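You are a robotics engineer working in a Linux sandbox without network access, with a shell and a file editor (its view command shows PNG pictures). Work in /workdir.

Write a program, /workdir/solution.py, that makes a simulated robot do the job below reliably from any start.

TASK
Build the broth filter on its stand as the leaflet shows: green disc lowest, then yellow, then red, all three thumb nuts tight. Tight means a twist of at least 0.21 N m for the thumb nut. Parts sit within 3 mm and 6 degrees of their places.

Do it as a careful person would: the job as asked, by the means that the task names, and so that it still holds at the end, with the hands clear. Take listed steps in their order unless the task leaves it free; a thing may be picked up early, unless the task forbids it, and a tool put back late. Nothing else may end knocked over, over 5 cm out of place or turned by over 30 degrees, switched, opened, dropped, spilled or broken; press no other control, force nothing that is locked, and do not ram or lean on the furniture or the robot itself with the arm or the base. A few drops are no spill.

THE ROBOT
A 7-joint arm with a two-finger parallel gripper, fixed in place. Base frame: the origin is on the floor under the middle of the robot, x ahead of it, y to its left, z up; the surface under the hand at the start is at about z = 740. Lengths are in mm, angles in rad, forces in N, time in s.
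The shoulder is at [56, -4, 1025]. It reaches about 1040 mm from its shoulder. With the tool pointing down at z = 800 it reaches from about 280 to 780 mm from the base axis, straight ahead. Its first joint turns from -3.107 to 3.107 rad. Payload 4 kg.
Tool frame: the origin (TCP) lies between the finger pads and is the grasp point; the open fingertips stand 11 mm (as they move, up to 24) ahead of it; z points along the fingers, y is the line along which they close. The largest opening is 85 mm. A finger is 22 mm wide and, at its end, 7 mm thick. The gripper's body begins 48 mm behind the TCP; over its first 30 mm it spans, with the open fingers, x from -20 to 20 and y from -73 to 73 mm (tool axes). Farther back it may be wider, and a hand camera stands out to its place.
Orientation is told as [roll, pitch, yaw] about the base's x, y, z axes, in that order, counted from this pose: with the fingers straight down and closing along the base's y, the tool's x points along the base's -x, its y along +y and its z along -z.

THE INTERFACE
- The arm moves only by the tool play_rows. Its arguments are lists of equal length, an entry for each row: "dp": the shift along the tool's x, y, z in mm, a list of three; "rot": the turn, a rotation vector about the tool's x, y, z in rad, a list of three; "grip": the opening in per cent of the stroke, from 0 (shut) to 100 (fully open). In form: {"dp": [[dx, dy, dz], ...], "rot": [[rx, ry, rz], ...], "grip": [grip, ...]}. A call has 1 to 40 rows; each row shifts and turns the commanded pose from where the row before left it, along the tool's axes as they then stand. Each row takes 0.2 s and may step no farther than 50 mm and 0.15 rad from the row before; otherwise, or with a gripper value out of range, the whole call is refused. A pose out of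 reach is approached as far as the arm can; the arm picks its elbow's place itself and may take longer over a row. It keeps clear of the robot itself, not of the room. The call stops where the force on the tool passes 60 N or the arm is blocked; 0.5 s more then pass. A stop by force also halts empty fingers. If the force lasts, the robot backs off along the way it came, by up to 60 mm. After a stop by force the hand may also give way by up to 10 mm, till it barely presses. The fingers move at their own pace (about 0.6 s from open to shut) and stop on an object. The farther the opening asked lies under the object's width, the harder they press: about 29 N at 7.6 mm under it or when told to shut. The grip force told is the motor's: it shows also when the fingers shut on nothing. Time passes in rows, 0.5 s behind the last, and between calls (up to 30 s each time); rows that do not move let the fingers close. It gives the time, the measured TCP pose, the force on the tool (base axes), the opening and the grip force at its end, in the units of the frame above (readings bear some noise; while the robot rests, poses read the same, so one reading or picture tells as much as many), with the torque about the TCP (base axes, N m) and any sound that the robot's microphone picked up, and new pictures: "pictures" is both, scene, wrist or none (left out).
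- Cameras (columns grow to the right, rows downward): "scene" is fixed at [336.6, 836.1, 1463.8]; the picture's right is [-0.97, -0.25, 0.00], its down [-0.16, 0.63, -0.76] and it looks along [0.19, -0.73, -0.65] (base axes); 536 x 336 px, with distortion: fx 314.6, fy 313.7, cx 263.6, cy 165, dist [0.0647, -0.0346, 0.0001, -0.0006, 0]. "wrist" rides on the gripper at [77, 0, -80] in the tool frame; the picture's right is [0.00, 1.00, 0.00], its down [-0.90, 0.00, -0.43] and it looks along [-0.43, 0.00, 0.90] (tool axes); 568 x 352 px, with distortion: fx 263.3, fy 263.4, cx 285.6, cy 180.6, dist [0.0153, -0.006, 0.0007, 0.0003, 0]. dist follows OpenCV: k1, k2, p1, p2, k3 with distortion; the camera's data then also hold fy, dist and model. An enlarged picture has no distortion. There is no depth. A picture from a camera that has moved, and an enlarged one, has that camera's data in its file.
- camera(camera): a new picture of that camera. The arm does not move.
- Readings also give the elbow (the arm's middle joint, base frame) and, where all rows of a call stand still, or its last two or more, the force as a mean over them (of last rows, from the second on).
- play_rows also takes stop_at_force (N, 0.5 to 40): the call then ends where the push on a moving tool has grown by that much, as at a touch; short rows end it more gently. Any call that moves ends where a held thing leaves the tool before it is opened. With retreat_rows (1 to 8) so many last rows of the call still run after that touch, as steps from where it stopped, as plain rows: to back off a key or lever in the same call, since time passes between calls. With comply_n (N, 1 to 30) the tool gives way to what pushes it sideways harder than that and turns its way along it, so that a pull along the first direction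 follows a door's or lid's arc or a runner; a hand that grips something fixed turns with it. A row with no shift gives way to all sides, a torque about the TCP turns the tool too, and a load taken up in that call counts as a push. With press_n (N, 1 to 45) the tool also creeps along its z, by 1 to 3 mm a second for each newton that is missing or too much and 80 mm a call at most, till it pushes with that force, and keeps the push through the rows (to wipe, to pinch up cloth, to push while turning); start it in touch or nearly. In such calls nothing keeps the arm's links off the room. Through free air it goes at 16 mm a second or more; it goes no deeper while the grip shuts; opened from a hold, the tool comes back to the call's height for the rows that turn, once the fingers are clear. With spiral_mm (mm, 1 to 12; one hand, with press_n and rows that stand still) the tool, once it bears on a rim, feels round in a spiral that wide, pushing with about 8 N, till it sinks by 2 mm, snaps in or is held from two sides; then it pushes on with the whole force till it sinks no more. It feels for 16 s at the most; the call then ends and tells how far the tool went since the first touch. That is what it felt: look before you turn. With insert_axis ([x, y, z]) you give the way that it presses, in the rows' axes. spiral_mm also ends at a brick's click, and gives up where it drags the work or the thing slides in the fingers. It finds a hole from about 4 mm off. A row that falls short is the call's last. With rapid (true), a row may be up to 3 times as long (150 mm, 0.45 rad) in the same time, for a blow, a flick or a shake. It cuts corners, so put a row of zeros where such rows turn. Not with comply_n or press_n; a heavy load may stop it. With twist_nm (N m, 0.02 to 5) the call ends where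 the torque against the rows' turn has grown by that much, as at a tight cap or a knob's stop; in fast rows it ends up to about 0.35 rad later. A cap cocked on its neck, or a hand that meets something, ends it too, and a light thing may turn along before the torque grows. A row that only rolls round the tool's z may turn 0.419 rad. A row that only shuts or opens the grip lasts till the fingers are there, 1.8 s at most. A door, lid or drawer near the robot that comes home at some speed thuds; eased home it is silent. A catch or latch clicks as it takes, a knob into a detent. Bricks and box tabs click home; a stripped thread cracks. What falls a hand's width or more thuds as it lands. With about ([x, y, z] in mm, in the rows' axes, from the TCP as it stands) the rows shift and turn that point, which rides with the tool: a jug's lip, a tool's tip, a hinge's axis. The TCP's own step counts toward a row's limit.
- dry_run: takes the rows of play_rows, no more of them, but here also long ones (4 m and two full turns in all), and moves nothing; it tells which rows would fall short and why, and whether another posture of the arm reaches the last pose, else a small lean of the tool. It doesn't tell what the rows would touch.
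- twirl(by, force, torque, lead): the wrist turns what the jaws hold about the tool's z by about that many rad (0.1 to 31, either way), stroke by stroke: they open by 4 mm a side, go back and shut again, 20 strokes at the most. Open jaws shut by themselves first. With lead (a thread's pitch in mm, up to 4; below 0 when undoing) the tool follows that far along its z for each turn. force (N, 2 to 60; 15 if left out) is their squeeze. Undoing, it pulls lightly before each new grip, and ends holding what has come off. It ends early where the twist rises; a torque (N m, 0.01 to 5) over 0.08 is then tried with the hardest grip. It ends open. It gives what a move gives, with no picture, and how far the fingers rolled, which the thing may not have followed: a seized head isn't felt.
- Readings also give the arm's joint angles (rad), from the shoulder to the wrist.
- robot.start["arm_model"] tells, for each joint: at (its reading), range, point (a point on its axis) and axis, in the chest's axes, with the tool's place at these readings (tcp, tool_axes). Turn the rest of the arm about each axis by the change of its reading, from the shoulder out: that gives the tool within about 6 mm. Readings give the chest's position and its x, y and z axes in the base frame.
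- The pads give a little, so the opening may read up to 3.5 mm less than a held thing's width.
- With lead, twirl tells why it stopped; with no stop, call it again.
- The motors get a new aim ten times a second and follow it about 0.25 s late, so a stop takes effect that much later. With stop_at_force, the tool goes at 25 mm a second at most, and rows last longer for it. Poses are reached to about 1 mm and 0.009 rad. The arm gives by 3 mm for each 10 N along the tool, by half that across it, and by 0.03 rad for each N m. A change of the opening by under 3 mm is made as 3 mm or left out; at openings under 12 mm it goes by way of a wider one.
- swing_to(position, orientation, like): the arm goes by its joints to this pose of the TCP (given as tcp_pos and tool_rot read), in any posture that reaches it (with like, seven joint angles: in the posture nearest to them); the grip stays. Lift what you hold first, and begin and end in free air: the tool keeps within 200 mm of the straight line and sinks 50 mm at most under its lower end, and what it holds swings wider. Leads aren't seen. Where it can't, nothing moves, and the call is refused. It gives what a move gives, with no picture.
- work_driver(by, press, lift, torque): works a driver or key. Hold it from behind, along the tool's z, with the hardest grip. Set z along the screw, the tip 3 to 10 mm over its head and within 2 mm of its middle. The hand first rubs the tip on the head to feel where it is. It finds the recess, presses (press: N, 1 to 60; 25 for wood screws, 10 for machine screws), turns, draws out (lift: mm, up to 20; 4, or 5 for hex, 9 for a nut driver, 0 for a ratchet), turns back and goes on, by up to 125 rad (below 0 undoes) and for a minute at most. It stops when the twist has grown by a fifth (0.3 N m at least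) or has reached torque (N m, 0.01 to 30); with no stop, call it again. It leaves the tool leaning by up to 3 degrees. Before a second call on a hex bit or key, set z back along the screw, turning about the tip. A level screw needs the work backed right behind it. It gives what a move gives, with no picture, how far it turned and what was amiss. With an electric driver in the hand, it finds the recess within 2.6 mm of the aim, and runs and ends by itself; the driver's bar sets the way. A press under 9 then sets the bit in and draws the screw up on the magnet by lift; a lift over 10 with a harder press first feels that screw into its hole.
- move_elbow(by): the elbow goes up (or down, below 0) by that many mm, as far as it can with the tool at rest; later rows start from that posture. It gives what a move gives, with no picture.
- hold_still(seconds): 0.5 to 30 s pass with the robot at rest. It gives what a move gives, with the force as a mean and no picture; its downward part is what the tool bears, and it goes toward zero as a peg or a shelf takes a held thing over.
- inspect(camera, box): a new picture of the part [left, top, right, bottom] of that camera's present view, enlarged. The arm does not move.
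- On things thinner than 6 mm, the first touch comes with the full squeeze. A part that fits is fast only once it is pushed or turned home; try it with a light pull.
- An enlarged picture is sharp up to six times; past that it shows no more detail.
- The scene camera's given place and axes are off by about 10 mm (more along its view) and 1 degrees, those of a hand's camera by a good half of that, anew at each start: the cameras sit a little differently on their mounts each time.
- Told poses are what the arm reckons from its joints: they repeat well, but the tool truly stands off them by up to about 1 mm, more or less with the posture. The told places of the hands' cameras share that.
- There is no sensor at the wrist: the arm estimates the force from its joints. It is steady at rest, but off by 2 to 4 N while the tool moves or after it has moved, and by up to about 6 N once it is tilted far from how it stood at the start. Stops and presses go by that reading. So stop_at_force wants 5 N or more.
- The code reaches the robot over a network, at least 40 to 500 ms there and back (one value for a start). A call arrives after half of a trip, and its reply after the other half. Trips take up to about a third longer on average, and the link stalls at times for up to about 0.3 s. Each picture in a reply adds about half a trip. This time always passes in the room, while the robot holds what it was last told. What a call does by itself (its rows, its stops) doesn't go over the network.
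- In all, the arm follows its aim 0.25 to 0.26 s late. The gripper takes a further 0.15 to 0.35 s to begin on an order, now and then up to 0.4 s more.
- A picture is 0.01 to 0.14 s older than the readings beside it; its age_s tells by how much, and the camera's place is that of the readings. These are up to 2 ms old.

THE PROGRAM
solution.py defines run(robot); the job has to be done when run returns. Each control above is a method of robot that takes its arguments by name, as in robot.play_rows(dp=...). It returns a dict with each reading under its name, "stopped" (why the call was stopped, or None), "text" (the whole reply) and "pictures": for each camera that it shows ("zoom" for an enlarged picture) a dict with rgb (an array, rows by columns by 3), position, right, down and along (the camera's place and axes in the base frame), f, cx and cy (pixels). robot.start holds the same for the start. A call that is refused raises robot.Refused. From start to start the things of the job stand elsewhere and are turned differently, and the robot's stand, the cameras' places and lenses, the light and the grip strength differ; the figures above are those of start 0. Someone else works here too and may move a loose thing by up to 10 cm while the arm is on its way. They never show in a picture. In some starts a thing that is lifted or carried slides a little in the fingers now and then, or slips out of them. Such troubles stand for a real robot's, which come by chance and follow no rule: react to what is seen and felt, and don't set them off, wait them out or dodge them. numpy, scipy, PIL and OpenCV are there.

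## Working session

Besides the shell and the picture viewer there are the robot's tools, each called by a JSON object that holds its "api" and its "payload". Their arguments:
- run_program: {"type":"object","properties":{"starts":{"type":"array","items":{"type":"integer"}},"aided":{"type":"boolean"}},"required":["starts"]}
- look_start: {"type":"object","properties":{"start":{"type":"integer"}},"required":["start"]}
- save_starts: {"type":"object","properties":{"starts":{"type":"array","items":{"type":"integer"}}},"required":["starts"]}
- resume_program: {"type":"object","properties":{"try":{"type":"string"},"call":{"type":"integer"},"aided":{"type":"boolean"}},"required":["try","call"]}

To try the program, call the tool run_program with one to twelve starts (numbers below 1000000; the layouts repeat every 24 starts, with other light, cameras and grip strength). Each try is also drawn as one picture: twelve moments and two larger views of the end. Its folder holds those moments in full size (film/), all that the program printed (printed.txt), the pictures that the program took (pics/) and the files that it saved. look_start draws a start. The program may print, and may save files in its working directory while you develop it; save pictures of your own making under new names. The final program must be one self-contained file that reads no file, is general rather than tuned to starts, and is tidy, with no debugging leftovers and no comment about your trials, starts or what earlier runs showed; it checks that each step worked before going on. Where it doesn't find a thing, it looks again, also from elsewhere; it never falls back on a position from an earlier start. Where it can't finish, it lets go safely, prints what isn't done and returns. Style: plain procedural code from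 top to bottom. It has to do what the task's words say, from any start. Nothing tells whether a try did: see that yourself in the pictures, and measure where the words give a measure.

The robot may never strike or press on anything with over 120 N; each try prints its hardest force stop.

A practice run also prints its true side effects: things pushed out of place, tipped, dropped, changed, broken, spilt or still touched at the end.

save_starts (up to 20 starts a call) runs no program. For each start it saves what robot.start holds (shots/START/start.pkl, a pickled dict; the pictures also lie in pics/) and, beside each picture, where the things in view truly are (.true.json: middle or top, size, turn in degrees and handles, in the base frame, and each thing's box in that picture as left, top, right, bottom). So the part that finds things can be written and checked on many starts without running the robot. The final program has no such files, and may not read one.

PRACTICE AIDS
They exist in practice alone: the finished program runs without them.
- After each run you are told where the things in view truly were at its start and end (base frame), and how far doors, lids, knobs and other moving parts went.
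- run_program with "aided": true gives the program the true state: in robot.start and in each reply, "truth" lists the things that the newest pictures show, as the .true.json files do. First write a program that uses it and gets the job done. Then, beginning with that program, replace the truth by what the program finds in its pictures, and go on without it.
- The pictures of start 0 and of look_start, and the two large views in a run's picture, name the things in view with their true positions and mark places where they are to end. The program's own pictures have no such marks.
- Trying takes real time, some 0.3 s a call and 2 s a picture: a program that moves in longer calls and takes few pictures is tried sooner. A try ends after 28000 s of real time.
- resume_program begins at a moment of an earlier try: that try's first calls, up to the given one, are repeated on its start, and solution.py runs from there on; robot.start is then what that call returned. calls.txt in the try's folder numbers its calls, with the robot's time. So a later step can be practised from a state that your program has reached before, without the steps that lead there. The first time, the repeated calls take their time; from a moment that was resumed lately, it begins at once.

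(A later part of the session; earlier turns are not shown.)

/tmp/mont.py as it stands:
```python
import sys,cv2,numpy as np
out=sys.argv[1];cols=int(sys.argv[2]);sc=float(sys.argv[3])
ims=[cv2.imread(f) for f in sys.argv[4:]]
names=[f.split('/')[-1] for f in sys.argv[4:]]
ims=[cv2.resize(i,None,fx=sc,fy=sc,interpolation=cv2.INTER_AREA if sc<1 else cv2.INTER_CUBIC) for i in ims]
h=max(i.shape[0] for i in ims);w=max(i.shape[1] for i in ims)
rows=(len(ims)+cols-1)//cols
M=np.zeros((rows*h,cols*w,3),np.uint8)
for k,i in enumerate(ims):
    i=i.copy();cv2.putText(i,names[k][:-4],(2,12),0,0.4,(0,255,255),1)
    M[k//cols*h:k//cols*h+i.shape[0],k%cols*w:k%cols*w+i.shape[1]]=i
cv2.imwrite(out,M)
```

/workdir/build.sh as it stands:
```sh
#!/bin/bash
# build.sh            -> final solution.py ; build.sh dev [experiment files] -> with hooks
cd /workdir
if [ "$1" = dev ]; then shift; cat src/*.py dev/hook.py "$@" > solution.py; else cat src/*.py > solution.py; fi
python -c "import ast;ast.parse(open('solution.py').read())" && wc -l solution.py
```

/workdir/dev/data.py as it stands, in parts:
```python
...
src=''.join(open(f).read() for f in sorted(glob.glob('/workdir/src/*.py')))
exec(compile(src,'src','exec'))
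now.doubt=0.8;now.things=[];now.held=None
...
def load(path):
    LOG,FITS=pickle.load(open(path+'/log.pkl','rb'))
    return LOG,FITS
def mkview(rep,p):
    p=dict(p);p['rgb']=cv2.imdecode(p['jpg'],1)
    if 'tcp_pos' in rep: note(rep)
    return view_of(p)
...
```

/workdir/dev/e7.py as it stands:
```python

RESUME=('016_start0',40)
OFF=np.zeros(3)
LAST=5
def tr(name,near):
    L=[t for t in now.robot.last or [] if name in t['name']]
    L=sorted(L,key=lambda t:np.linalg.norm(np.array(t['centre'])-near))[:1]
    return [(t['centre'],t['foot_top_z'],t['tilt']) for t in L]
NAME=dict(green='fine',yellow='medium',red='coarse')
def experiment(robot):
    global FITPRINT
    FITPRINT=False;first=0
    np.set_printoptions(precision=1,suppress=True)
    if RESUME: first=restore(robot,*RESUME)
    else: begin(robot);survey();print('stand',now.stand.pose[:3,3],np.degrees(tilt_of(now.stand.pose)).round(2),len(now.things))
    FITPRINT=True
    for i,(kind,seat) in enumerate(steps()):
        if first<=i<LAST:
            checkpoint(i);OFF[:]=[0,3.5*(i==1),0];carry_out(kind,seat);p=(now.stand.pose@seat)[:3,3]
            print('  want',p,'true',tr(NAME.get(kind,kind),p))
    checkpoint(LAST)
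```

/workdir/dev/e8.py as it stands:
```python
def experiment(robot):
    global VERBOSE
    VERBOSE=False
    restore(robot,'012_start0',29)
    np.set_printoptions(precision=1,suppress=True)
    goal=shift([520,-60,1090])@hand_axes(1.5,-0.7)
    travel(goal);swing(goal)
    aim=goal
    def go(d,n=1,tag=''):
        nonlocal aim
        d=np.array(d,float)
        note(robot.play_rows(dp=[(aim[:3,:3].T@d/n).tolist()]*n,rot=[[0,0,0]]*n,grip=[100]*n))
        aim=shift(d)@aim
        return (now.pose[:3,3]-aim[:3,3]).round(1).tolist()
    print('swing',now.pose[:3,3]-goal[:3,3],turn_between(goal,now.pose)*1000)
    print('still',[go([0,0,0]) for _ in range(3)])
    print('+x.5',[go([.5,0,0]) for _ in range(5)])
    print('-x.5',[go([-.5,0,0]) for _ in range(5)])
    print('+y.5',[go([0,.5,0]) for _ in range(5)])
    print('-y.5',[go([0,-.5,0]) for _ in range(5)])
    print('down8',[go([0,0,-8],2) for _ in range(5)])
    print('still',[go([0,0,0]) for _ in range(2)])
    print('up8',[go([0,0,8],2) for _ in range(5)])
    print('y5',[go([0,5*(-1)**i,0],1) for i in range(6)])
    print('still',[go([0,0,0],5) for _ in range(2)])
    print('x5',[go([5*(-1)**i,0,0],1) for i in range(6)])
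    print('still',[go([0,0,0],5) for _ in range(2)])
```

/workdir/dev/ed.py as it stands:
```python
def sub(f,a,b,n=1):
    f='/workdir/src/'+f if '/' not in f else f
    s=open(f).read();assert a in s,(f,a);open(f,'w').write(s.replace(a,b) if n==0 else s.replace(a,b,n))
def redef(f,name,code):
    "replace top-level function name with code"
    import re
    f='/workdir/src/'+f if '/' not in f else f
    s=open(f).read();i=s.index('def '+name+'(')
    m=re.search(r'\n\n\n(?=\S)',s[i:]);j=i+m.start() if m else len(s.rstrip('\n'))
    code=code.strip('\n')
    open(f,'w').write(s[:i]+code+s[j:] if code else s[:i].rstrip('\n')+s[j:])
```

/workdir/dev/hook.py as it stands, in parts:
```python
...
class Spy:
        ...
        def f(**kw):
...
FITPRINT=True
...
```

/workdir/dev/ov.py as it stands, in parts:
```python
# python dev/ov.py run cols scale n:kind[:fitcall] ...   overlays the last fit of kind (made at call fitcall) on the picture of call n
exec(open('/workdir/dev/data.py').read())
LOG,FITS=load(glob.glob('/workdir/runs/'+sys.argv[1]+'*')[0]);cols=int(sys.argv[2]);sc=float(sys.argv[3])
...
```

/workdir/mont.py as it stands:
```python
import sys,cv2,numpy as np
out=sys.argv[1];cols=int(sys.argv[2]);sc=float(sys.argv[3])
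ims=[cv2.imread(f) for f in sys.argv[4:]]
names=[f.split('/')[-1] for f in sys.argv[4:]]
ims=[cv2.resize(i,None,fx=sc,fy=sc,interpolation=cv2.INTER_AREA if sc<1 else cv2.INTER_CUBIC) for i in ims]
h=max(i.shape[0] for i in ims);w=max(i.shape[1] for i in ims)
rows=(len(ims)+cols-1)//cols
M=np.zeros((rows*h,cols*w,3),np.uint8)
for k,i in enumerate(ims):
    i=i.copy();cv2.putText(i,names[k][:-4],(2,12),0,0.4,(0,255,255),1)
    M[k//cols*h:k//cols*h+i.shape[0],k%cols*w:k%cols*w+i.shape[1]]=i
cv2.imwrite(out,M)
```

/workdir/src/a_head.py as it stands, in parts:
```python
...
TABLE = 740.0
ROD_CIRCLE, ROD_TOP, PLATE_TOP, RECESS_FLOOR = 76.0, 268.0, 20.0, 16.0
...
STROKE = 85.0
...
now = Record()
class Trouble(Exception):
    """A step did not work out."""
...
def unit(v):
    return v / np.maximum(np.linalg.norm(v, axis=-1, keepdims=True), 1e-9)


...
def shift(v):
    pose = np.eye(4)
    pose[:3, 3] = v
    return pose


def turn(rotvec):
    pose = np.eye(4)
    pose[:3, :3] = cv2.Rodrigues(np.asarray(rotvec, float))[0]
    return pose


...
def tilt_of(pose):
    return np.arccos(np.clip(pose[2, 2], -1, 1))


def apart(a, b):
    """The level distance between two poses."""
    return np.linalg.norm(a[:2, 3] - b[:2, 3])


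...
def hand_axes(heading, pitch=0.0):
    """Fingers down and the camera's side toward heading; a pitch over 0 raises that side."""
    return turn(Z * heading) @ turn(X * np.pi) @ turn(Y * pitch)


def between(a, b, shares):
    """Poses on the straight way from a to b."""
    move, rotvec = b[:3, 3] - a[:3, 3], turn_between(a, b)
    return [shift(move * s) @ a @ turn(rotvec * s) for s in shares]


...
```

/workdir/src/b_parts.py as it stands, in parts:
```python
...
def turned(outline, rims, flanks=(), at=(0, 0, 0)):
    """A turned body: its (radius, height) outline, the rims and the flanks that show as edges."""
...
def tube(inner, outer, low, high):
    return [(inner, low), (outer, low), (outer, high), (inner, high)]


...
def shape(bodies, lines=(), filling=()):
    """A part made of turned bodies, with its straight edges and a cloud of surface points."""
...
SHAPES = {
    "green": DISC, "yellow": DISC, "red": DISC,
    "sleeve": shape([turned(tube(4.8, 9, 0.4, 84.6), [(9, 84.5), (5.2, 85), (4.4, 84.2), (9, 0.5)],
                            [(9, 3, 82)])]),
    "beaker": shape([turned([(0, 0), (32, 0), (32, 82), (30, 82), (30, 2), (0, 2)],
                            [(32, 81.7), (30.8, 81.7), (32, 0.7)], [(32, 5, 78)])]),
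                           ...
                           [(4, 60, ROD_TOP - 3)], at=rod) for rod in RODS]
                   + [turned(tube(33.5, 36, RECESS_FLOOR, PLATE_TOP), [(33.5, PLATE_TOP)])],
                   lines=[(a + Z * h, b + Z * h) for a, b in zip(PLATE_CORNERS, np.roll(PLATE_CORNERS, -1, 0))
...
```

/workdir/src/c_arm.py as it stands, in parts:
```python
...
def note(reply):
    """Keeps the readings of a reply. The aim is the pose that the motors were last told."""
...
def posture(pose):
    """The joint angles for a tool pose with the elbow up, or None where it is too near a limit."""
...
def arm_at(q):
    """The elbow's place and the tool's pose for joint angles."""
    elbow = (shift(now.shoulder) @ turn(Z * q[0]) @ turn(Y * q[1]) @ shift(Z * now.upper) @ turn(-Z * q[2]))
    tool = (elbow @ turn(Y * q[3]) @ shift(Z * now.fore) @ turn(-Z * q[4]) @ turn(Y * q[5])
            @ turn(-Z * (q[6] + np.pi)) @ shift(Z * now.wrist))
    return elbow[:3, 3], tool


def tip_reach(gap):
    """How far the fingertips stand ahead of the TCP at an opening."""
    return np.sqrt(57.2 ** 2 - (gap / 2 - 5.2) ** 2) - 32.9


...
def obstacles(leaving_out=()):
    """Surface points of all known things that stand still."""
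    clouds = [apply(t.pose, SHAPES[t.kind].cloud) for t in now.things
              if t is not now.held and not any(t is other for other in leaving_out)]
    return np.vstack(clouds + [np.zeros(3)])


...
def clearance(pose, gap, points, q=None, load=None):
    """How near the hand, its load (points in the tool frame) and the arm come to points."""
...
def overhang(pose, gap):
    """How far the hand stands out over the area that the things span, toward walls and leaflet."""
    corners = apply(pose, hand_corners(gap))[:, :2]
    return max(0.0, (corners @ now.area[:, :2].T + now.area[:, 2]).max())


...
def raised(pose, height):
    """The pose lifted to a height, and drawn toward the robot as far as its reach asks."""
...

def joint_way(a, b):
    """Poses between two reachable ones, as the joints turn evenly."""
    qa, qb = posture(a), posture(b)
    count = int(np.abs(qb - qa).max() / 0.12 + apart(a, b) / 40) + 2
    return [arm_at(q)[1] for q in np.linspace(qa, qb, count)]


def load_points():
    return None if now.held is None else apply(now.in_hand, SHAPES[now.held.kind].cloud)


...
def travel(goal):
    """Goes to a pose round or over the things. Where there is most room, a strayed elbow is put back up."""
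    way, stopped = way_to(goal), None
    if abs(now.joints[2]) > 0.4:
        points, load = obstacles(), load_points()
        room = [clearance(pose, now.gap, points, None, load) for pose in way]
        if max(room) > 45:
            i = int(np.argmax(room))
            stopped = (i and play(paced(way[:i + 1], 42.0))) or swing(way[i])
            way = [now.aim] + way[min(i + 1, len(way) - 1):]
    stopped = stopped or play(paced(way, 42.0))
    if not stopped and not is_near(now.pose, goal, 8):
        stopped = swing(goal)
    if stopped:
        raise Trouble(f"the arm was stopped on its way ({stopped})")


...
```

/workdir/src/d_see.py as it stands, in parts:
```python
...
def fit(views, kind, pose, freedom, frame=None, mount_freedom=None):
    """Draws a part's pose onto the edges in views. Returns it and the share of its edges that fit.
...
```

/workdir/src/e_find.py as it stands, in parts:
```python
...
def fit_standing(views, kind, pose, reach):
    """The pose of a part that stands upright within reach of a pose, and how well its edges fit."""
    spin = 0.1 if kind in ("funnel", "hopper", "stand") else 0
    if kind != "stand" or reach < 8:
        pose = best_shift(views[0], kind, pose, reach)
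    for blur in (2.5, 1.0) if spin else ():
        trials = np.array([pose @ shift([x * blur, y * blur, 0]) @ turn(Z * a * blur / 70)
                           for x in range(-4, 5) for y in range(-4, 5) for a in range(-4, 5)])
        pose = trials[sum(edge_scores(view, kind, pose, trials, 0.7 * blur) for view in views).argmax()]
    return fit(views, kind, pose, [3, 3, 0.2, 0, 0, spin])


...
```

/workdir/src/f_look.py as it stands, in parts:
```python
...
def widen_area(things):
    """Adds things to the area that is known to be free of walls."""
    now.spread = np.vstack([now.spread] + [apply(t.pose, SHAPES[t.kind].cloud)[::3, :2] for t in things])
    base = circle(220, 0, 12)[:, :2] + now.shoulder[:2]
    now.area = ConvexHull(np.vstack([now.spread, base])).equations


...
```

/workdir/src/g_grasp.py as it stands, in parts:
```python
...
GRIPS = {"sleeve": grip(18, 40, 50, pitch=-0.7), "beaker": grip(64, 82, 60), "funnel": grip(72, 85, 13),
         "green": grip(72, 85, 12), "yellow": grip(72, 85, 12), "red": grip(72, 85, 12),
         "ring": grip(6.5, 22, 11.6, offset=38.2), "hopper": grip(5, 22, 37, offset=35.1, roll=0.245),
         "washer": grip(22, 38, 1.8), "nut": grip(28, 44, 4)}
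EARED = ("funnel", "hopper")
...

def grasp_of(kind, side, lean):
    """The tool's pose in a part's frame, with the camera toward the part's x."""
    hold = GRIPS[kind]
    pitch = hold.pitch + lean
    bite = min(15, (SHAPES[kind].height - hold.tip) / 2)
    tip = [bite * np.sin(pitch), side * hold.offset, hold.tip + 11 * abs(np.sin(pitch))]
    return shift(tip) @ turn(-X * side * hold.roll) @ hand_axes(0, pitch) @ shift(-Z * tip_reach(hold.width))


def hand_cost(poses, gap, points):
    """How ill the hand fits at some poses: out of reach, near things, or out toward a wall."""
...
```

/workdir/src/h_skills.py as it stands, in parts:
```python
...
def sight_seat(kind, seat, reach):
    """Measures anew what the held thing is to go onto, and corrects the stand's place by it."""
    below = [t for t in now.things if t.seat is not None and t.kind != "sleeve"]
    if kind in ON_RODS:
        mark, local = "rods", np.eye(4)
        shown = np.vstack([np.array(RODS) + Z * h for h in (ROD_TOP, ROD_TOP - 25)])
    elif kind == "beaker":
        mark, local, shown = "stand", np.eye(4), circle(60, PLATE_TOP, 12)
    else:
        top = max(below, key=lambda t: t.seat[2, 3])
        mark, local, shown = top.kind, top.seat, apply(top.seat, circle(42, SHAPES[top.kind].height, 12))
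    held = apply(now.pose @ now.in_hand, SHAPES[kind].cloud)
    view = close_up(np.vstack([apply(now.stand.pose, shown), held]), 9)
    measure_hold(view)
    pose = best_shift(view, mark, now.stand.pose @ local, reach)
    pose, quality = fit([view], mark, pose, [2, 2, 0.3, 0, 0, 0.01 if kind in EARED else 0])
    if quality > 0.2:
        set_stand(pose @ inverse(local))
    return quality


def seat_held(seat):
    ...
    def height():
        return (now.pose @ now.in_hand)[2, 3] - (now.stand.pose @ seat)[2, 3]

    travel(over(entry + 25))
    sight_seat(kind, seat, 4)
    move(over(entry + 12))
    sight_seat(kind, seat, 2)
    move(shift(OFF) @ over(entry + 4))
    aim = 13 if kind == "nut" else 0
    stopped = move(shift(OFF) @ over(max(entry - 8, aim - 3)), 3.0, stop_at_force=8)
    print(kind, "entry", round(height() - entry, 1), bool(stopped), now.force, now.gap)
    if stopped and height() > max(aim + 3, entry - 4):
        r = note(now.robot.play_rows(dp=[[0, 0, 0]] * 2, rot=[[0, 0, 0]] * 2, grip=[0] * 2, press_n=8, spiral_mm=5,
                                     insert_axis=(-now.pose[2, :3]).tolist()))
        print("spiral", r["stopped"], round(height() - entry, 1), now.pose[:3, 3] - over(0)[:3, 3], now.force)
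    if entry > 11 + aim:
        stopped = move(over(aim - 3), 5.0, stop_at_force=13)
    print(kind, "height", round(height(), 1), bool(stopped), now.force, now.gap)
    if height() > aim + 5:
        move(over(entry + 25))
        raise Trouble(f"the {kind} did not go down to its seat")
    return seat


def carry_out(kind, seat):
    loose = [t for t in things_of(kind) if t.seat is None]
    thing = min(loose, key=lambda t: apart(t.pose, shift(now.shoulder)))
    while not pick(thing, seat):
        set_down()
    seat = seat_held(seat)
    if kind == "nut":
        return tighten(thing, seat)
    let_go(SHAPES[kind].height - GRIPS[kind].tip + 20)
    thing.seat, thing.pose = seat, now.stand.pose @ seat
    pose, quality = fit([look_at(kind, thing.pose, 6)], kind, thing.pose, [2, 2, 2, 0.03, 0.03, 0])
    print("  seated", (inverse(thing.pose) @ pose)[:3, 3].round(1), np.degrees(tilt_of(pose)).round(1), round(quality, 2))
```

View /workdir/runs/017_start0/film.png

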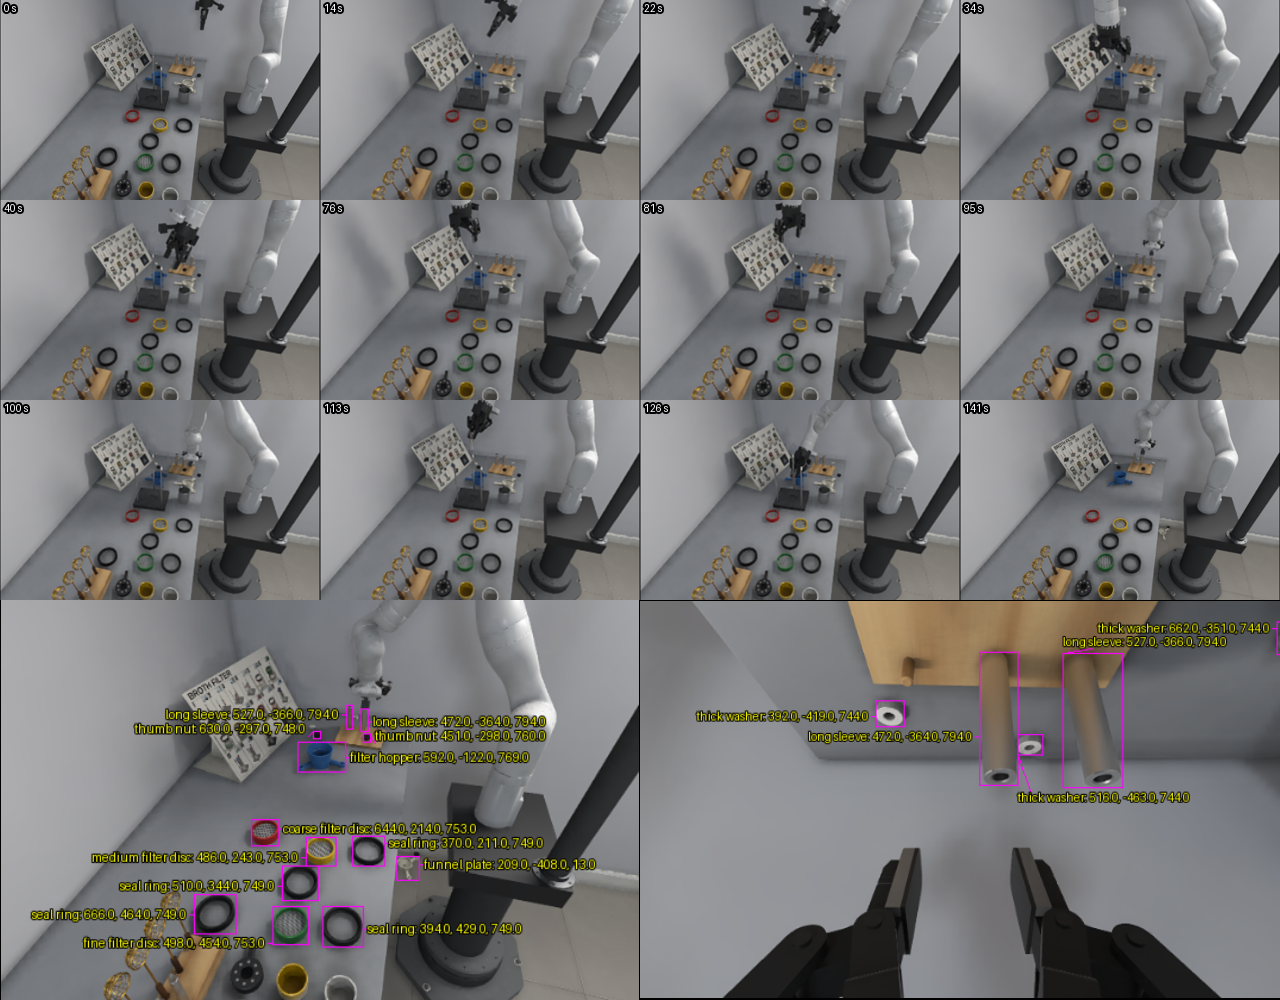

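```bash
cd /workdir && cat > /tmp/a.py <<'E'
import sys,re,glob,pickle
base=open('/workdir/dev/data.py').read()
for PT,lo,inset,rec in ((24,0,0,33.5),(24,4,0,33.5),(24,8,0,33.5),(24,24,0,33.5),(23.5,24,0,33.5),(23,24,0,33.5),(24,24,0,33),(24,24,0,34),(24,24,0.7,33.5)):
  out=[]
  for run in ('012_start0','011_start7'):
    code=base.replace("exec(compile(src,","src=src.replace('76.0, 268.0, 20.0, 16.0','76.0, 268.0, %f, %f').replace('for h in (0, PLATE_TOP)','for h in (%s)').replace('[(33.5, PLATE_TOP)]','[(%f, PLATE_TOP)]').replace('tube(33.5,','tube(%f,').replace('if a[2] > 0 or','if a[2] > 20 or').replace('[-65.0, -90, 0], [95, -90, 0], [95, 90, 0], [-65, 90, 0]])','[-65.0, -90, 0], [95, -90, 0], [95, 90, 0], [-65, 90, 0]])+%f*np.array([[1,1,0],[-1,1,0],[-1,-1,0],[1,-1,0]])')\nexec(compile(src,"%(PT,PT-4,'PLATE_TOP,' if lo==24 else '%f,PLATE_TOP'%lo,rec,rec,inset))
    exec(code)
    np.set_printoptions(precision=1,suppress=True)
    LOG,FITS=load('runs/'+run)
    fs=[f for f in FITS if f[1]=='stand']
    views=[]
    for n,name,kw,rep,pics in LOG:
        if 'tcp_pos' in rep: note(rep)
        if name=='inspect' and n<=fs[-1][0]: views.append(mkview(rep,pics['zoom']))
    views=views[-4:]
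    now.mount=fs[-1][5].copy();pose=fs[-1][3].copy();pose[2,3]=740
    for _ in range(6):
        pose,q=fit(views,'stand',pose,[2, 2, 0.5, 0.001, 0.001, 0.02], None, [1, 1, 1] + [0.003] * 3)
    out.append(f'{pose[:3,3]} {np.degrees(tilt_of(pose)):.2f} q{q:.3f} {now.mount[:3,3]}')
  print(PT,lo,inset,rec,*out)
E
python /tmp/a.py; python dev/ov.py 017_start0 1 2.2 61:sleeve
```

```text
24 0 0 33.5 [579.6  71.3 738.5] 0.25 q0.586 [-2.1 -1.5 -8.7] [489.4 375.9 737.9] 0.05 q0.658 [  1.3   1.3 -14.8]
24 4 0 33.5 [579.6  71.3 738.5] 0.25 q0.586 [-2.1 -1.5 -8.7] [489.4 375.9 737.9] 0.05 q0.658 [  1.3   1.3 -14.8]
24 8 0 33.5 [579.6  71.3 738.5] 0.25 q0.586 [-2.1 -1.5 -8.7] [489.4 375.9 737.9] 0.05 q0.658 [  1.3   1.3 -14.8]
24 24 0 33.5 [579.6  71.3 738.5] 0.25 q0.586 [-2.1 -1.5 -8.7] [489.4 375.9 737.9] 0.05 q0.658 [  1.3   1.3 -14.8]
23.5 24 0 33.5 [579.6  71.3 738.7] 0.25 q0.593 [-2.  -1.5 -8.7] [489.4 375.9 738.1] 0.05 q0.669 [  1.3   1.3 -14.7]
23 24 0 33.5 [579.6  71.3 738.9] 0.24 q0.595 [-2.  -1.4 -8.6] [489.4 375.9 738.4] 0.05 q0.678 [  1.3   1.3 -14.7]
24 24 0 33 [579.4  71.3 739. ] 0.28 q0.554 [-2.1 -1.5 -9. ] [489.4 375.8 738.7] 0.06 q0.613 [  1.2   1.5 -15.3]
24 24 0 34 [579.7  71.2 738.9] 0.24 q0.534 [-2.1 -1.5 -9.3] [489.5 376.  738. ] 0.03 q0.628 [  1.2   1.4 -15.1]
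24 24 0.7 33.5 [579.5  71.3 738.7] 0.28 q0.551 [-1.8 -1.6 -7.6] [489.4 375.9 738.5] 0.06 q0.637 [  1.4   1.  -13.8]
```

View /tmp/m.png

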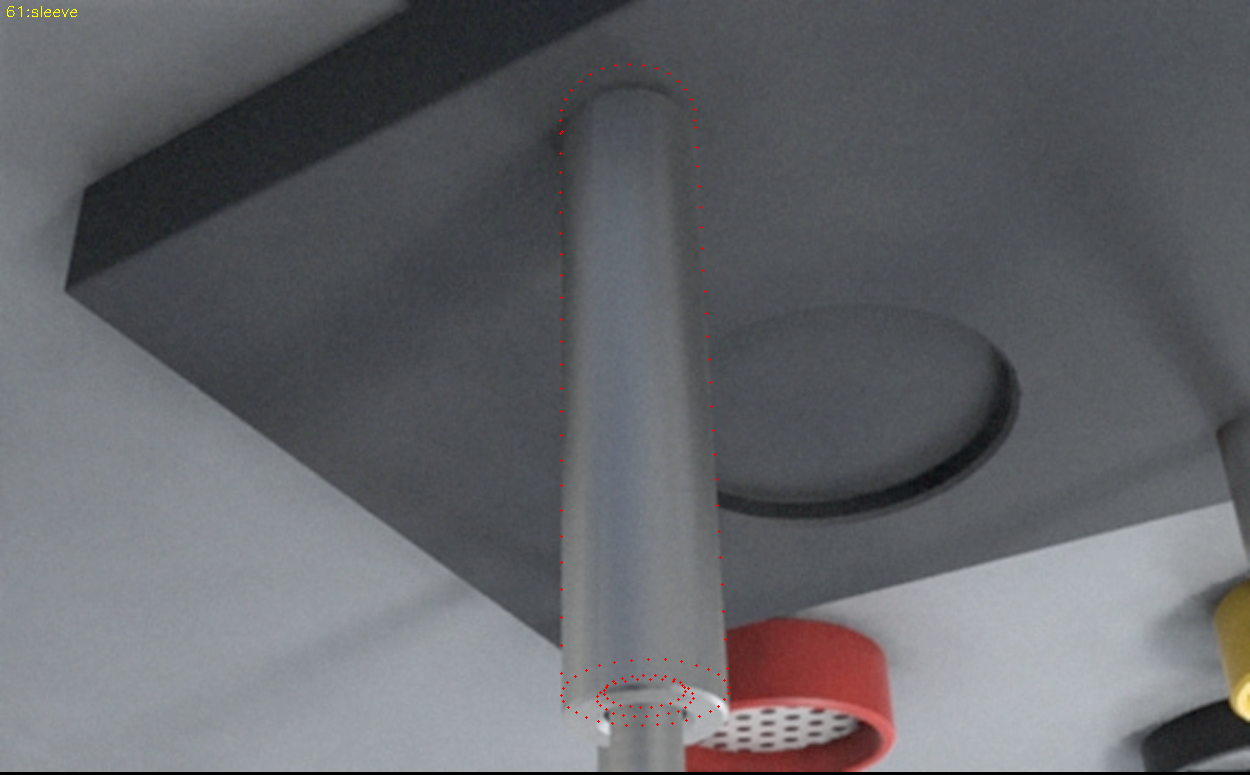

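```bash
cd /workdir && python - <<'E'
exec(open('/workdir/dev/ed.py').read())
sub('a_head.py','76.0, 268.0, 20.0, 16.0','76.0, 268.0, 24.0, 18.0')
sub('b_parts.py','[turned(tube(33.5, 36, RECESS_FLOOR, PLATE_TOP), [(33.5, PLATE_TOP)])]','[turned(tube(33.5, 36, RECESS_FLOOR, PLATE_TOP - 2), [(33.5, PLATE_TOP - 2)])]')
redef('c_arm.py','way_to','''
def spare_room(legs, gap, points, load, least):
    """By how much a way of three legs (up, across, down) stays farther from the things than it has to."""
    start, goal = legs[0][0], legs[2][-1]
    near = [min(28.0, clearance(pose, gap, points, posture(pose), load)) - 3 for pose in (start, goal)]
    allowed = max(overhang(start, gap), overhang(goal, gap), 60) + 10
    spare = np.inf
    for number, leg in enumerate(legs):
        i = 0
        while i < len(leg) and spare > least:
            pose = leg[i]
            room = clearance(pose, gap, points, posture(pose), load)
            if room < min(near + [9]):
                return -np.inf
            wanted = (near[0], min(28, near[0] + apart(pose, start) / 5, near[1] + apart(pose, goal) / 5), near[1])[number]
            spare = min(spare, room - wanted, (allowed - overhang(pose, gap)) / 4,
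                        pose[2, 3] - min(start[2, 3], goal[2, 3], TABLE + 170) + 12)
            i += max(1, int(room / 14))
    return spare


def way_to(goal):
    """The lowest way to a pose that keeps clear of the things."""
    start, points, load = now.aim, obstacles(), load_points()
    gap = max(now.gap, now.grip * STROKE / 100)
    best = (-25, None)
    lowest = max(min(start[2, 3], goal[2, 3]), TABLE + 190 if apart(start, goal) > 70 else 0)
    for height in np.arange(lowest, max(start[2, 3], goal[2, 3], 1170) + 40, 40):
        for pulls in ((0, 0), (0, 90), (90, 0), (90, 90)):
            a, b = (raised(shift(unit((now.shoulder - p[:3, 3]) * [1, 1, 0]) * pull) @ p, height)
                    for p, pull in zip((start, goal), pulls))
            if a is None or b is None:
                continue
            legs = [straight_way(start, a), joint_way(a, b), straight_way(b, goal)]
            spare = spare_room(legs, gap, points, load, best[0])
            if spare > best[0]:
                best = (spare, legs[0] + legs[1] + legs[2])
            if spare >= 0:
                return best[1]
    if best[1] is None:
        raise Trouble("there is no clear way for the arm")
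    return best[1]
''')
redef('c_arm.py','joint_way','''
def straight_way(a, b):
    return between(a, b, np.linspace(0, 1, int(np.linalg.norm(b[:3, 3] - a[:3, 3]) / 9) + 2))


def joint_way(a, b):
    """Poses between two reachable ones, as the joints turn evenly."""
    qa, qb = posture(a), posture(b)
    count = int(np.abs(qb - qa).max() / 0.05 + np.linalg.norm(b[:3, 3] - a[:3, 3]) / 9) + 2
    return [arm_at(q)[1] for q in np.linspace(qa, qb, count)]
''')
sub('c_arm.py','''        room = [clearance(pose, now.gap, points, None, load) for pose in way]
        if max(room) > 45:
            i = int(np.argmax(room))''','''        room = [clearance(pose, now.gap, points, None, load) for pose in way[::4]]
        if max(room) > 45:
            i = 4 * int(np.argmax(room))''')
sub('h_skills.py','[2, 2, 0.3, 0, 0, 0.01 if kind in EARED else 0]','[2, 2, 0, 0, 0, 0.01 if kind in EARED else 0]')
sub('e_find.py','[3, 3, 0.2, 0, 0, spin]','[3, 3, 0, 0, 0, spin]')
sub('/workdir/dev/e7.py',"RESUME=('016_start0',40)","RESUME=None")
E
./build.sh dev dev/e7.py
```

```text
1337 solution.py
```

{"api": "run_program", "payload": {"starts": [0], "aided": true}}

```text
start 0: the program ran to its end; ended at 276 s after 124 calls; force stops 0; side effects: none; picture: runs/018_start0/film.png
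truly, at the start (base frame, mm): filter stand middle [581.0, 57.0, 874.0], turned -178.0 degrees; steel beaker middle [401.0, 19.0, 781.0], turned 17.0 degrees; funnel plate middle [416.0, -136.0, 753.0], turned -86.0 degrees; seal ring middle [370.0, 211.0, 749.0], turned 172.0 degrees; fine filter disc middle [498.0, 454.0, 753.0], turned -90.0 degrees; seal ring middle [510.0, 344.0, 749.0], turned -98.0 degrees; medium filter disc middle [486.0, 243.0, 753.0], turned -90.0 degrees; seal ring middle [394.0, 429.0, 749.0], turned -101.0 degrees; coarse filter disc middle [644.0, 214.0, 753.0], turned -175.0 degrees; seal ring middle [666.0, 464.0, 749.0], turned -105.0 degrees; filter hopper middle [611.0, -128.0, 769.0], turned -87.0 degrees; long sleeve middle [401.0, -345.0, 794.0], turned -96.0 degrees; thick washer middle [516.0, -463.0, 744.0], turned 78.0 degrees; long sleeve middle [455.0, -351.0, 794.0], turned -96.0 degrees; thick washer middle [392.0, -419.0, 744.0], turned -171.0 degrees; long sleeve middle [510.0, -357.0, 794.0], turned -96.0 degrees
truly, at the end (base frame, mm): filter stand middle [581.0, 57.0, 874.0], turned -178.0 degrees; steel beaker middle [581.0, 71.0, 799.0], turned -9.0 degrees; funnel plate middle [597.0, 81.0, 862.0], turned -58.0 degrees; seal ring middle [370.0, 211.0, 749.0], turned 172.0 degrees; fine filter disc middle [498.0, 454.0, 753.0], turned -90.0 degrees; seal ring middle [510.0, 344.0, 749.0], turned -98.0 degrees; medium filter disc middle [486.0, 243.0, 753.0], turned -90.0 degrees; seal ring middle [394.0, 429.0, 749.0], turned -101.0 degrees; coarse filter disc middle [644.0, 214.0, 753.0], turned -175.0 degrees; seal ring middle [666.0, 464.0, 749.0], turned -105.0 degrees; filter hopper middle [611.0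, -128.0, 769.0], turned -87.0 degrees; long sleeve middle [583.0, -5.0, 806.0], turned 86.0 degrees; long sleeve middle [645.0, 113.0, 806.0], turned -84.0 degrees; long sleeve middle [513.0, 106.0, 806.0], turned -108.0 degrees; thumb nut middle [336.0, -256.0, 748.0], turned -101.0 degrees; thumb nut middle [440.0, -285.0, 760.0], turned -134.0 degrees
stand [579.6  71.1 737.8] 0.22 19
== 0 call 29 t 80.5
sleeve entry -7.9 False [-1.4  1.2  1. ] 18.2
sleeve height 0.2 False [-4.7  3.8  5.9] 17.5
  seated [-0.1 -1.1  0.1] 0.5 0.28
  want [584.   -3.4 761.9] true [([583.0, -5.0, 806.0], [764.0, 849.0], 0)]
== 1 call 51 t 131.0
sleeve entry 1.0 True [-4.1 -1.9 -0.6] 17.5
spiral None -79.1 [  1.8   0.4 164.6] [-4.  -1.1 -0.8]
sleeve height 0.7 False [-2.7 -0.6  6.1] 17.5
  seated [ 0.6 -0.3 -0.2] 0.3 0.14
  want [642.9 111.5 761.5] true [([645.0, 113.0, 806.0], [764.0, 849.0], 0)]
== 2 call 70 t 177.7
sleeve entry 0.9 True [-3.4 -1.1  0.7] 18.2
spiral None -78.9 [ -0.9   2.8 165. ] [-3.3 -1.1 -0.8]
sleeve height 0.1 False [-6.2  2.2  6.8] 17.5
  seated [0.4 1.  0.5] 0.9 0.58
  want [511.8 104.7 762. ] true [([513.0, 106.0, 806.0], [764.0, 849.0], 0)]
== 3 call 89 t 221.2
beaker entry -8.1 False [-2.1 -0.9 -0.7] 63.7
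beaker height -0.1 False [-2.1 -0.9 -0.7] 63.7
  seated [ 0.7  0.5 -0.4] 0.2 0.37
  want [580.   71.4 755.8] true [([581.0, 71.0, 799.0], [758.0, 840.0], 0)]
== 4 call 106 t 245.5
funnel entry -8.6 False [-3.1 -2.1 -0.1] 71.6
funnel height -0.7 False [-4.   1.2  7. ] 71.6
  seated [ 0.4  0.  -0.3] 0.5 0.37
  want [579.7  70.6 846.8] true [([597.0, 81.0, 862.0], [849.0, 875.0], 0)]
== 5 call 124 t 276.2
cpu 46 calls 125
```

```bash
cd /workdir && python - <<'E'
exec(open('/workdir/dev/ed.py').read())
sub('f_look.py','[2, 2, 0.5, 0.001, 0.001, 0.02]','[2, 2, 0, 0.001, 0.001, 0.02]')
sub('/workdir/dev/e7.py',"LAST=5","LAST=13")
sub('/workdir/dev/e7.py',"OFF[:]=[0,3.5*(i==1),0];","")
sub('/workdir/dev/e7.py',"len(now.things))","len(now.things),now.mount[:3,3],Rotation.from_matrix(now.mount[:3,:3]).as_rotvec()*1000)")
E
./build.sh dev dev/e7.py
```

```text
1337 solution.py
```

{"api": "run_program", "payload": {"starts": [0], "aided": true}}

```text
start 0: the program ran to its end; ended at 462 s after 261 calls; force stops 0; side effects: none; picture: runs/019_start0/film.png
truly, at the start (base frame, mm): filter stand middle [581.0, 57.0, 874.0], turned -178.0 degrees; steel beaker middle [401.0, 19.0, 781.0], turned 17.0 degrees; funnel plate middle [416.0, -136.0, 753.0], turned -86.0 degrees; seal ring middle [370.0, 211.0, 749.0], turned 172.0 degrees; fine filter disc middle [498.0, 454.0, 753.0], turned -90.0 degrees; seal ring middle [510.0, 344.0, 749.0], turned -98.0 degrees; medium filter disc middle [486.0, 243.0, 753.0], turned -90.0 degrees; seal ring middle [394.0, 429.0, 749.0], turned -101.0 degrees; coarse filter disc middle [644.0, 214.0, 753.0], turned -175.0 degrees; seal ring middle [666.0, 464.0, 749.0], turned -105.0 degrees; filter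 hopper middle [611.0, -128.0, 769.0], turned -87.0 degrees; long sleeve middle [401.0, -345.0, 794.0], turned -96.0 degrees; thick washer middle [516.0, -463.0, 744.0], turned 78.0 degrees; long sleeve middle [455.0, -351.0, 794.0], turned -96.0 degrees; thick washer middle [392.0, -419.0, 744.0], turned -171.0 degrees; long sleeve middle [510.0, -357.0, 794.0], turned -96.0 degrees
truly, at the end (base frame, mm): filter stand middle [581.0, 56.0, 874.0], turned -178.0 degrees; steel beaker middle [581.0, 71.0, 799.0], turned -10.0 degrees; funnel plate middle [597.0, 82.0, 862.0], turned -58.0 degrees; seal ring middle [582.0, 72.0, 876.0], turned 106.0 degrees; fine filter disc middle [582.0, 72.0, 891.0], turned -77.0 degrees; seal ring middle [582.0, 71.0, 934.0], turned -95.0 degrees; medium filter disc middle [583.0, 72.0, 920.0], turned -147.0 degrees; seal ring middle [583.0, 72.0, 905.0], turned -119.0 degrees; coarse filter disc middle [582.0, 71.0, 948.0], turned 148.0 degrees; seal ring middle [581.0, 72.0, 963.0], turned -13.0 degrees; filter hopper middle [597.0, 82.0, 993.0], turned -58.0 degrees; long sleeve middle [583.0, -5.0, 806.0], turned 83.0 degrees; long sleeve middle [644.0, 112.0, 806.0], turned -84.0 degrees; long sleeve middle [513.0, 107.0, 806.0], turned -83.0 degrees; thumb nut middle [336.0, -256.0, 748.0], turned -101.0 degrees; thumb nut middle [439.0, -285.0, 760.0], turned -134.0 degrees
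49.0], 0)]
== 2 call 68 t 171.0
sleeve entry -7.2 False [-3.4 -1.4  0.8] 18.2
sleeve height -0.7 False [-2.9 -5.1  1.8] 18.2
  seated [-0.3  0.1 -0.4] 0.7 0.19
  want [512.  106.7 764.2] true [([513.0, 107.0, 806.0], [764.0, 849.0], 0)]
== 3 call 87 t 205.4
beaker entry -8.4 False [-2.4 -1.1 -0.3] 63.7
beaker height -0.4 False [-2.4 -1.1 -0.3] 63.7
  seated [ 0.6  0.6 -0. ] 0.1 0.28
  want [579.9  71.  758. ] true [([581.0, 71.0, 799.0], [758.0, 840.0], 0)]
== 4 call 104 t 231.0
funnel entry -8.9 False [-2.4 -1.3  0.9] 71.6
funnel height -0.4 False [-2.5 -1.5  6.1] 71.6
  seated [ 1.  -0.   0.1] 0.2 0.32
  want [580.7  70.6 849. ] true [([597.0, 82.0, 862.0], [849.0, 875.0], 0)]
== 5 call 122 t 261.5
ring entry -8.2 False [-2.8  1.6  0.8] 5.9
ring height -0.2 False [-2.8  1.6  0.8] 5.9
  seated [ 0.1  0.6 -0.5] 0.4 0.51
  want [581.9  71.5 867.5] true [([582.0, 72.0, 876.0], [867.0, 885.0], 0)]
== 6 call 139 t 286.7
green entry -8.0 False [-3.8  0.2  2.2] 71.6
green height 0.0 False [-3.8  0.2  2.2] 71.6
  seated [-0.3 -0.4 -0.1] 0.3 0.46
  want [582.7  71.9 878. ] true [([582.0, 72.0, 891.0], [878.0, 904.0], 0)]
== 7 call 156 t 310.5
ring entry -8.3 False [-2.  -0.8  1.2] 5.9
ring height -0.3 False [-2.  -0.8  1.2] 5.9
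  seated [0.9 0.8 0.2] 0.2 0.44
  want [581.8  71.6 896.5] true [([583.0, 72.0, 905.0], [896.0, 914.0], 0)]
== 8 call 173 t 335.7
yellow entry -8.4 False [-2.5  0.3  1.2] 71.6
yellow height -0.4 False [-2.5  0.3  1.2] 71.6
  seated [ 0.5  0.2 -0.2] 0.2 0.47
  want [583.2  71.6 907. ] true [([583.0, 71.0, 920.0], [907.0, 933.0], 0)]
== 9 call 190 t 359.0
ring entry -7.7 False [-2.7 -0.3  0.7] 5.9
ring height 0.3 False [-2.7 -0.3  0.7] 5.9
  seated [ 0.5  0.5 -0.4] 0.8 0.64
  want [583.   71.4 925.5] true [([583.0, 72.0, 934.0], [925.0, 943.0], 0)]
== 10 call 207 t 383.2
red entry -7.8 False [-1.7  0.4  3. ] 71.3
red height 0.2 False [-1.7  0.4  3. ] 71.3
  seated [-0.  -0.1 -0.2] 0.3 0.51
  want [584.1  72.  936. ] true [([583.0, 71.0, 949.0], [936.0, 962.0], 0)]
== 11 call 224 t 406.8
ring entry -9.0 False [-3.2 -1.   1.8] 4.3
ring height -1.0 False [-3.2 -1.   1.8] 4.3
  seated [-0.4 -0.7  0.4] 1.1 0.37
  want [582.9  71.6 954.5] true [([584.0, 71.0, 963.0], [954.0, 972.0], 0)]
== 12 call 241 t 432.3
hopper entry -8.0 False [ 0.2 -2.1  1.9] 5.3
hopper height -0.5 False [-0.9 -0.9  5.6] 5.3
  seated [ 0.3 -0.6 -1. ] 0.7 0.32
  want [580.1  71.8 965. ] true [([597.0, 82.0, 993.0], [964.0, 1022.0], 0)]
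== 13 call 261 t 462.3
cpu 78 calls 262
```

```bash
cd /workdir && python - <<'E'
exec(open('/workdir/dev/ed.py').read())
sub('/workdir/dev/e7.py',"LAST=13","LAST=17")
sub('/workdir/dev/e7.py',"RESUME=None","RESUME=('019_start0',261)")
sub('h_skills.py','aim = 13 if kind == "nut" else 0','aim = entry - 1 if kind == "nut" else 0')
sub('h_skills.py','    if entry > 11 + aim:','    if entry > 5 + aim:')
sub('h_skills.py','def carry_out(','''def tighten(thing, seat):
    print("before", now.pose[:3, 3], now.joints, now.in_hand[:3, 3])
    for i in range(4):
        r = note(now.robot.twirl(by=31, force=15, torque=0.26, lead=1.25))
        print([l for l in r["text"].split("\\n") if l.split(":")[0] not in ("elbow", "chest position", "chest axes", "joint angles")])
        now.robot.camera(camera="wrist")
        print(tr("nut", now.pose[:3, 3]))
        if "twist" in r["text"]:
            break


def carry_out(''')
E
./build.sh dev dev/e7.py
```

```text
1348 solution.py
```

{"api": "resume_program", "payload": {"try": "019_start0", "call": 261, "aided": true}}

```text
start 0: the program ran to its end; ended at 472 s after 6 calls; force stops 0; side effects: none; picture: runs/020_start0/film.png
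truly, at the start (base frame, mm): filter stand middle [581.0, 57.0, 874.0], turned -178.0 degrees; steel beaker middle [401.0, 19.0, 781.0], turned 17.0 degrees; funnel plate middle [416.0, -136.0, 753.0], turned -86.0 degrees; seal ring middle [370.0, 211.0, 749.0], turned 172.0 degrees; fine filter disc middle [498.0, 454.0, 753.0], turned -90.0 degrees; seal ring middle [510.0, 344.0, 749.0], turned -98.0 degrees; medium filter disc middle [486.0, 243.0, 753.0], turned -90.0 degrees; seal ring middle [394.0, 429.0, 749.0], turned -101.0 degrees; coarse filter disc middle [644.0, 214.0, 753.0], turned -175.0 degrees; seal ring middle [666.0, 464.0, 749.0], turned -105.0 degrees; filter hopper middle [611.0, -128.0, 769.0], turned -87.0 degrees; long sleeve middle [401.0, -345.0, 794.0], turned -96.0 degrees; thick washer middle [516.0, -463.0, 744.0], turned 78.0 degrees; long sleeve middle [455.0, -351.0, 794.0], turned -96.0 degrees; thick washer middle [392.0, -419.0, 744.0], turned -171.0 degrees; long sleeve middle [510.0, -357.0, 794.0], turned -96.0 degrees
truly, at the end (base frame, mm): filter stand middle [581.0, 56.0, 874.0], turned -178.0 degrees; steel beaker middle [581.0, 71.0, 799.0], turned -10.0 degrees; funnel plate middle [597.0, 82.0, 862.0], turned -58.0 degrees; seal ring middle [582.0, 72.0, 876.0], turned 106.0 degrees; fine filter disc middle [582.0, 72.0, 891.0], turned -77.0 degrees; seal ring middle [582.0, 71.0, 934.0], turned -95.0 degrees; medium filter disc middle [583.0, 72.0, 920.0], turned -147.0 degrees; seal ring middle [583.0, 72.0, 905.0], turned -119.0 degrees; coarse filter disc middle [582.0, 71.0, 948.0], turned 148.0 degrees; seal ring middle [581.0, 72.0, 963.0], turned -13.0 degrees; filter hopper middle [597.0, 82.0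, 993.0], turned -58.0 degrees; thick washer middle [516.0, -463.0, 744.0], turned 78.0 degrees; long sleeve middle [644.0, 112.0, 806.0], turned -84.0 degrees; thick washer middle [393.0, -436.0, 744.0], turned -134.0 degrees; long sleeve middle [513.0, 107.0, 806.0], turned -83.0 degrees; thumb nut middle [336.0, -256.0, 748.0], turned -101.0 degrees
== 13 call 261 t 462.4
   #267 t472.3 play_rows n1  p[395.5, -408.8, 768.9] F[-2.7, -1.6, -2.3] g0.0 q3=0.176 mean force: [-2.59, -0.15, -0.14] | stopped in row 1: the held thing left the tool; the commanded pose is now the measured one
Trouble('the washer is not in the fingers') ['run:1314', 'experiment:1346', 'carry_out:1231', 'pick:1134', 'check_hold:1103']
cpu 1 calls 7
```

```bash
cd /workdir && cut -c1-200 runs/020_start0/detail.txt; python dev/ov.py 020_start0 2 1.2 | head -1; python dev/ov.py 020_start0 2 1.2 263:washer 265:washer; python mont.py /tmp/m2.png 2 1 runs/020_start0/film/1[01]*.png 2>/dev/null; python - <<'E'
import cv2,numpy as np
a=cv2.imread('/tmp/m.png');f=cv2.imread('/workdir/runs/020_start0/film.png')[600:,:]
f=cv2.resize(f,(a.shape[1],int(f.shape[0]*a.shape[1]/f.shape[1])));cv2.imwrite('/tmp/m.png',np.vstack([a,f]))
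E
```

```text
== 13
   #262 t468.4 play_rows n22  p[397.2, -410.8, 810.4] F[-2.9, -0.7, 0.6] g38.0 q3=0.115 
   fit#263 washer q0.81 e0.75 at [393.8, -416.8, 740.0] moved [0.3, 0.1, 0.0] turn [0.0, 0.0, 0.0]
   #264 t469.6 play_rows n1  p[395.0, -406.9, 782.8] F[-3.1, 0.1, 0.4] g38.0 q3=0.157 
   fit#265 washer q0.75 e0.68 at [394.1, -417.4, 740.0] moved [-0.1, -0.1, 0.0] turn [0.0, 0.0, 0.0]
   #266 t471.1 play_rows n4 {'stop_at_force': 9} p[395.2, -408.6, 768.9] F[-2.3, -0.4, -0.4] g38.0 q3=0.176 
[(0, 'star'), (263, 'insp'), (265, 'insp')]
```

View /tmp/m.png

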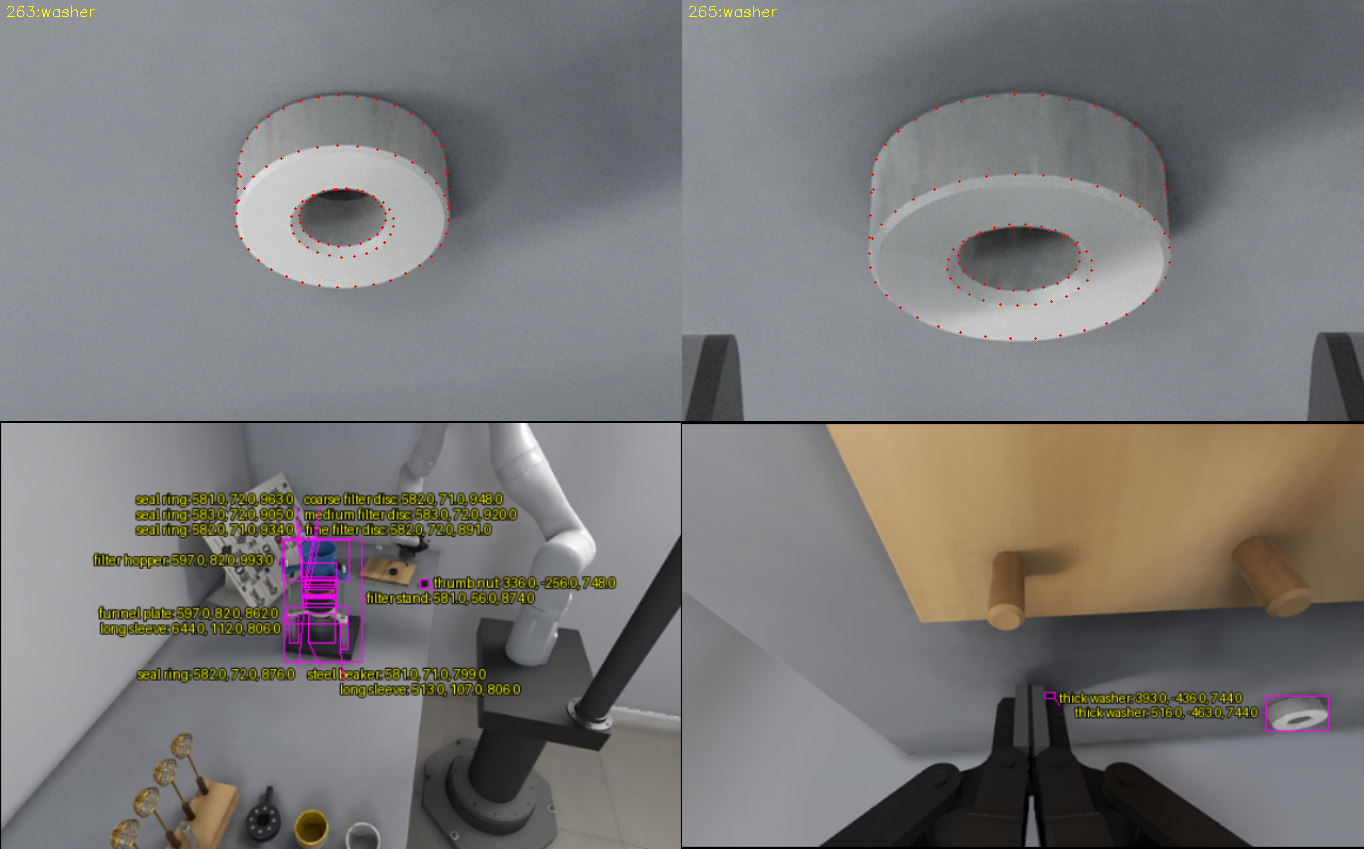

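```bash
cd /workdir && python - <<'E'
exec(open('/workdir/dev/ed.py').read())
redef('g_grasp.py','grasp_of','''
def grasp_of(kind, side, lean):
    """The tool's pose in a part's frame, with the camera toward the part's x and the pads centred on the part."""
    hold = GRIPS[kind]
    pitch = hold.pitch + lean
    slope, bite = abs(np.tan(pitch)) + 1e-6, min(15, 0.6 * (SHAPES[kind].height - hold.tip))
    from_corner = (min(bite / slope, 22 / np.cos(pitch) - bite * slope) - bite * slope) / 2
    tip = [np.sign(pitch) * (11 * np.cos(pitch) - from_corner), side * hold.offset, hold.tip + 11 * abs(np.sin(pitch))]
    return shift(tip) @ turn(-X * side * hold.roll) @ hand_axes(0, pitch) @ shift(-Z * tip_reach(hold.width))
''')
sub('b_parts.py','    "rods":','    "peg": shape([turned(tube(0, 4, 0, 24), [])]),\n    "rods":')
sub('/workdir/dev/e7.py',"    FITPRINT=True\n","    FITPRINT=True\n    widen_area(now.things);print([(t.kind,t.pose[:3,3].round().tolist(),round(t.worth,2)) for t in now.things if t.seat is None])\n    now.things+=[Record(kind='peg',seat=None,pose=shift([x,y,752])) for x,y in((401,-345),(455,-351),(510,-357))]\n")
E
./build.sh dev dev/e7.py
```

```text
1352 solution.py
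```

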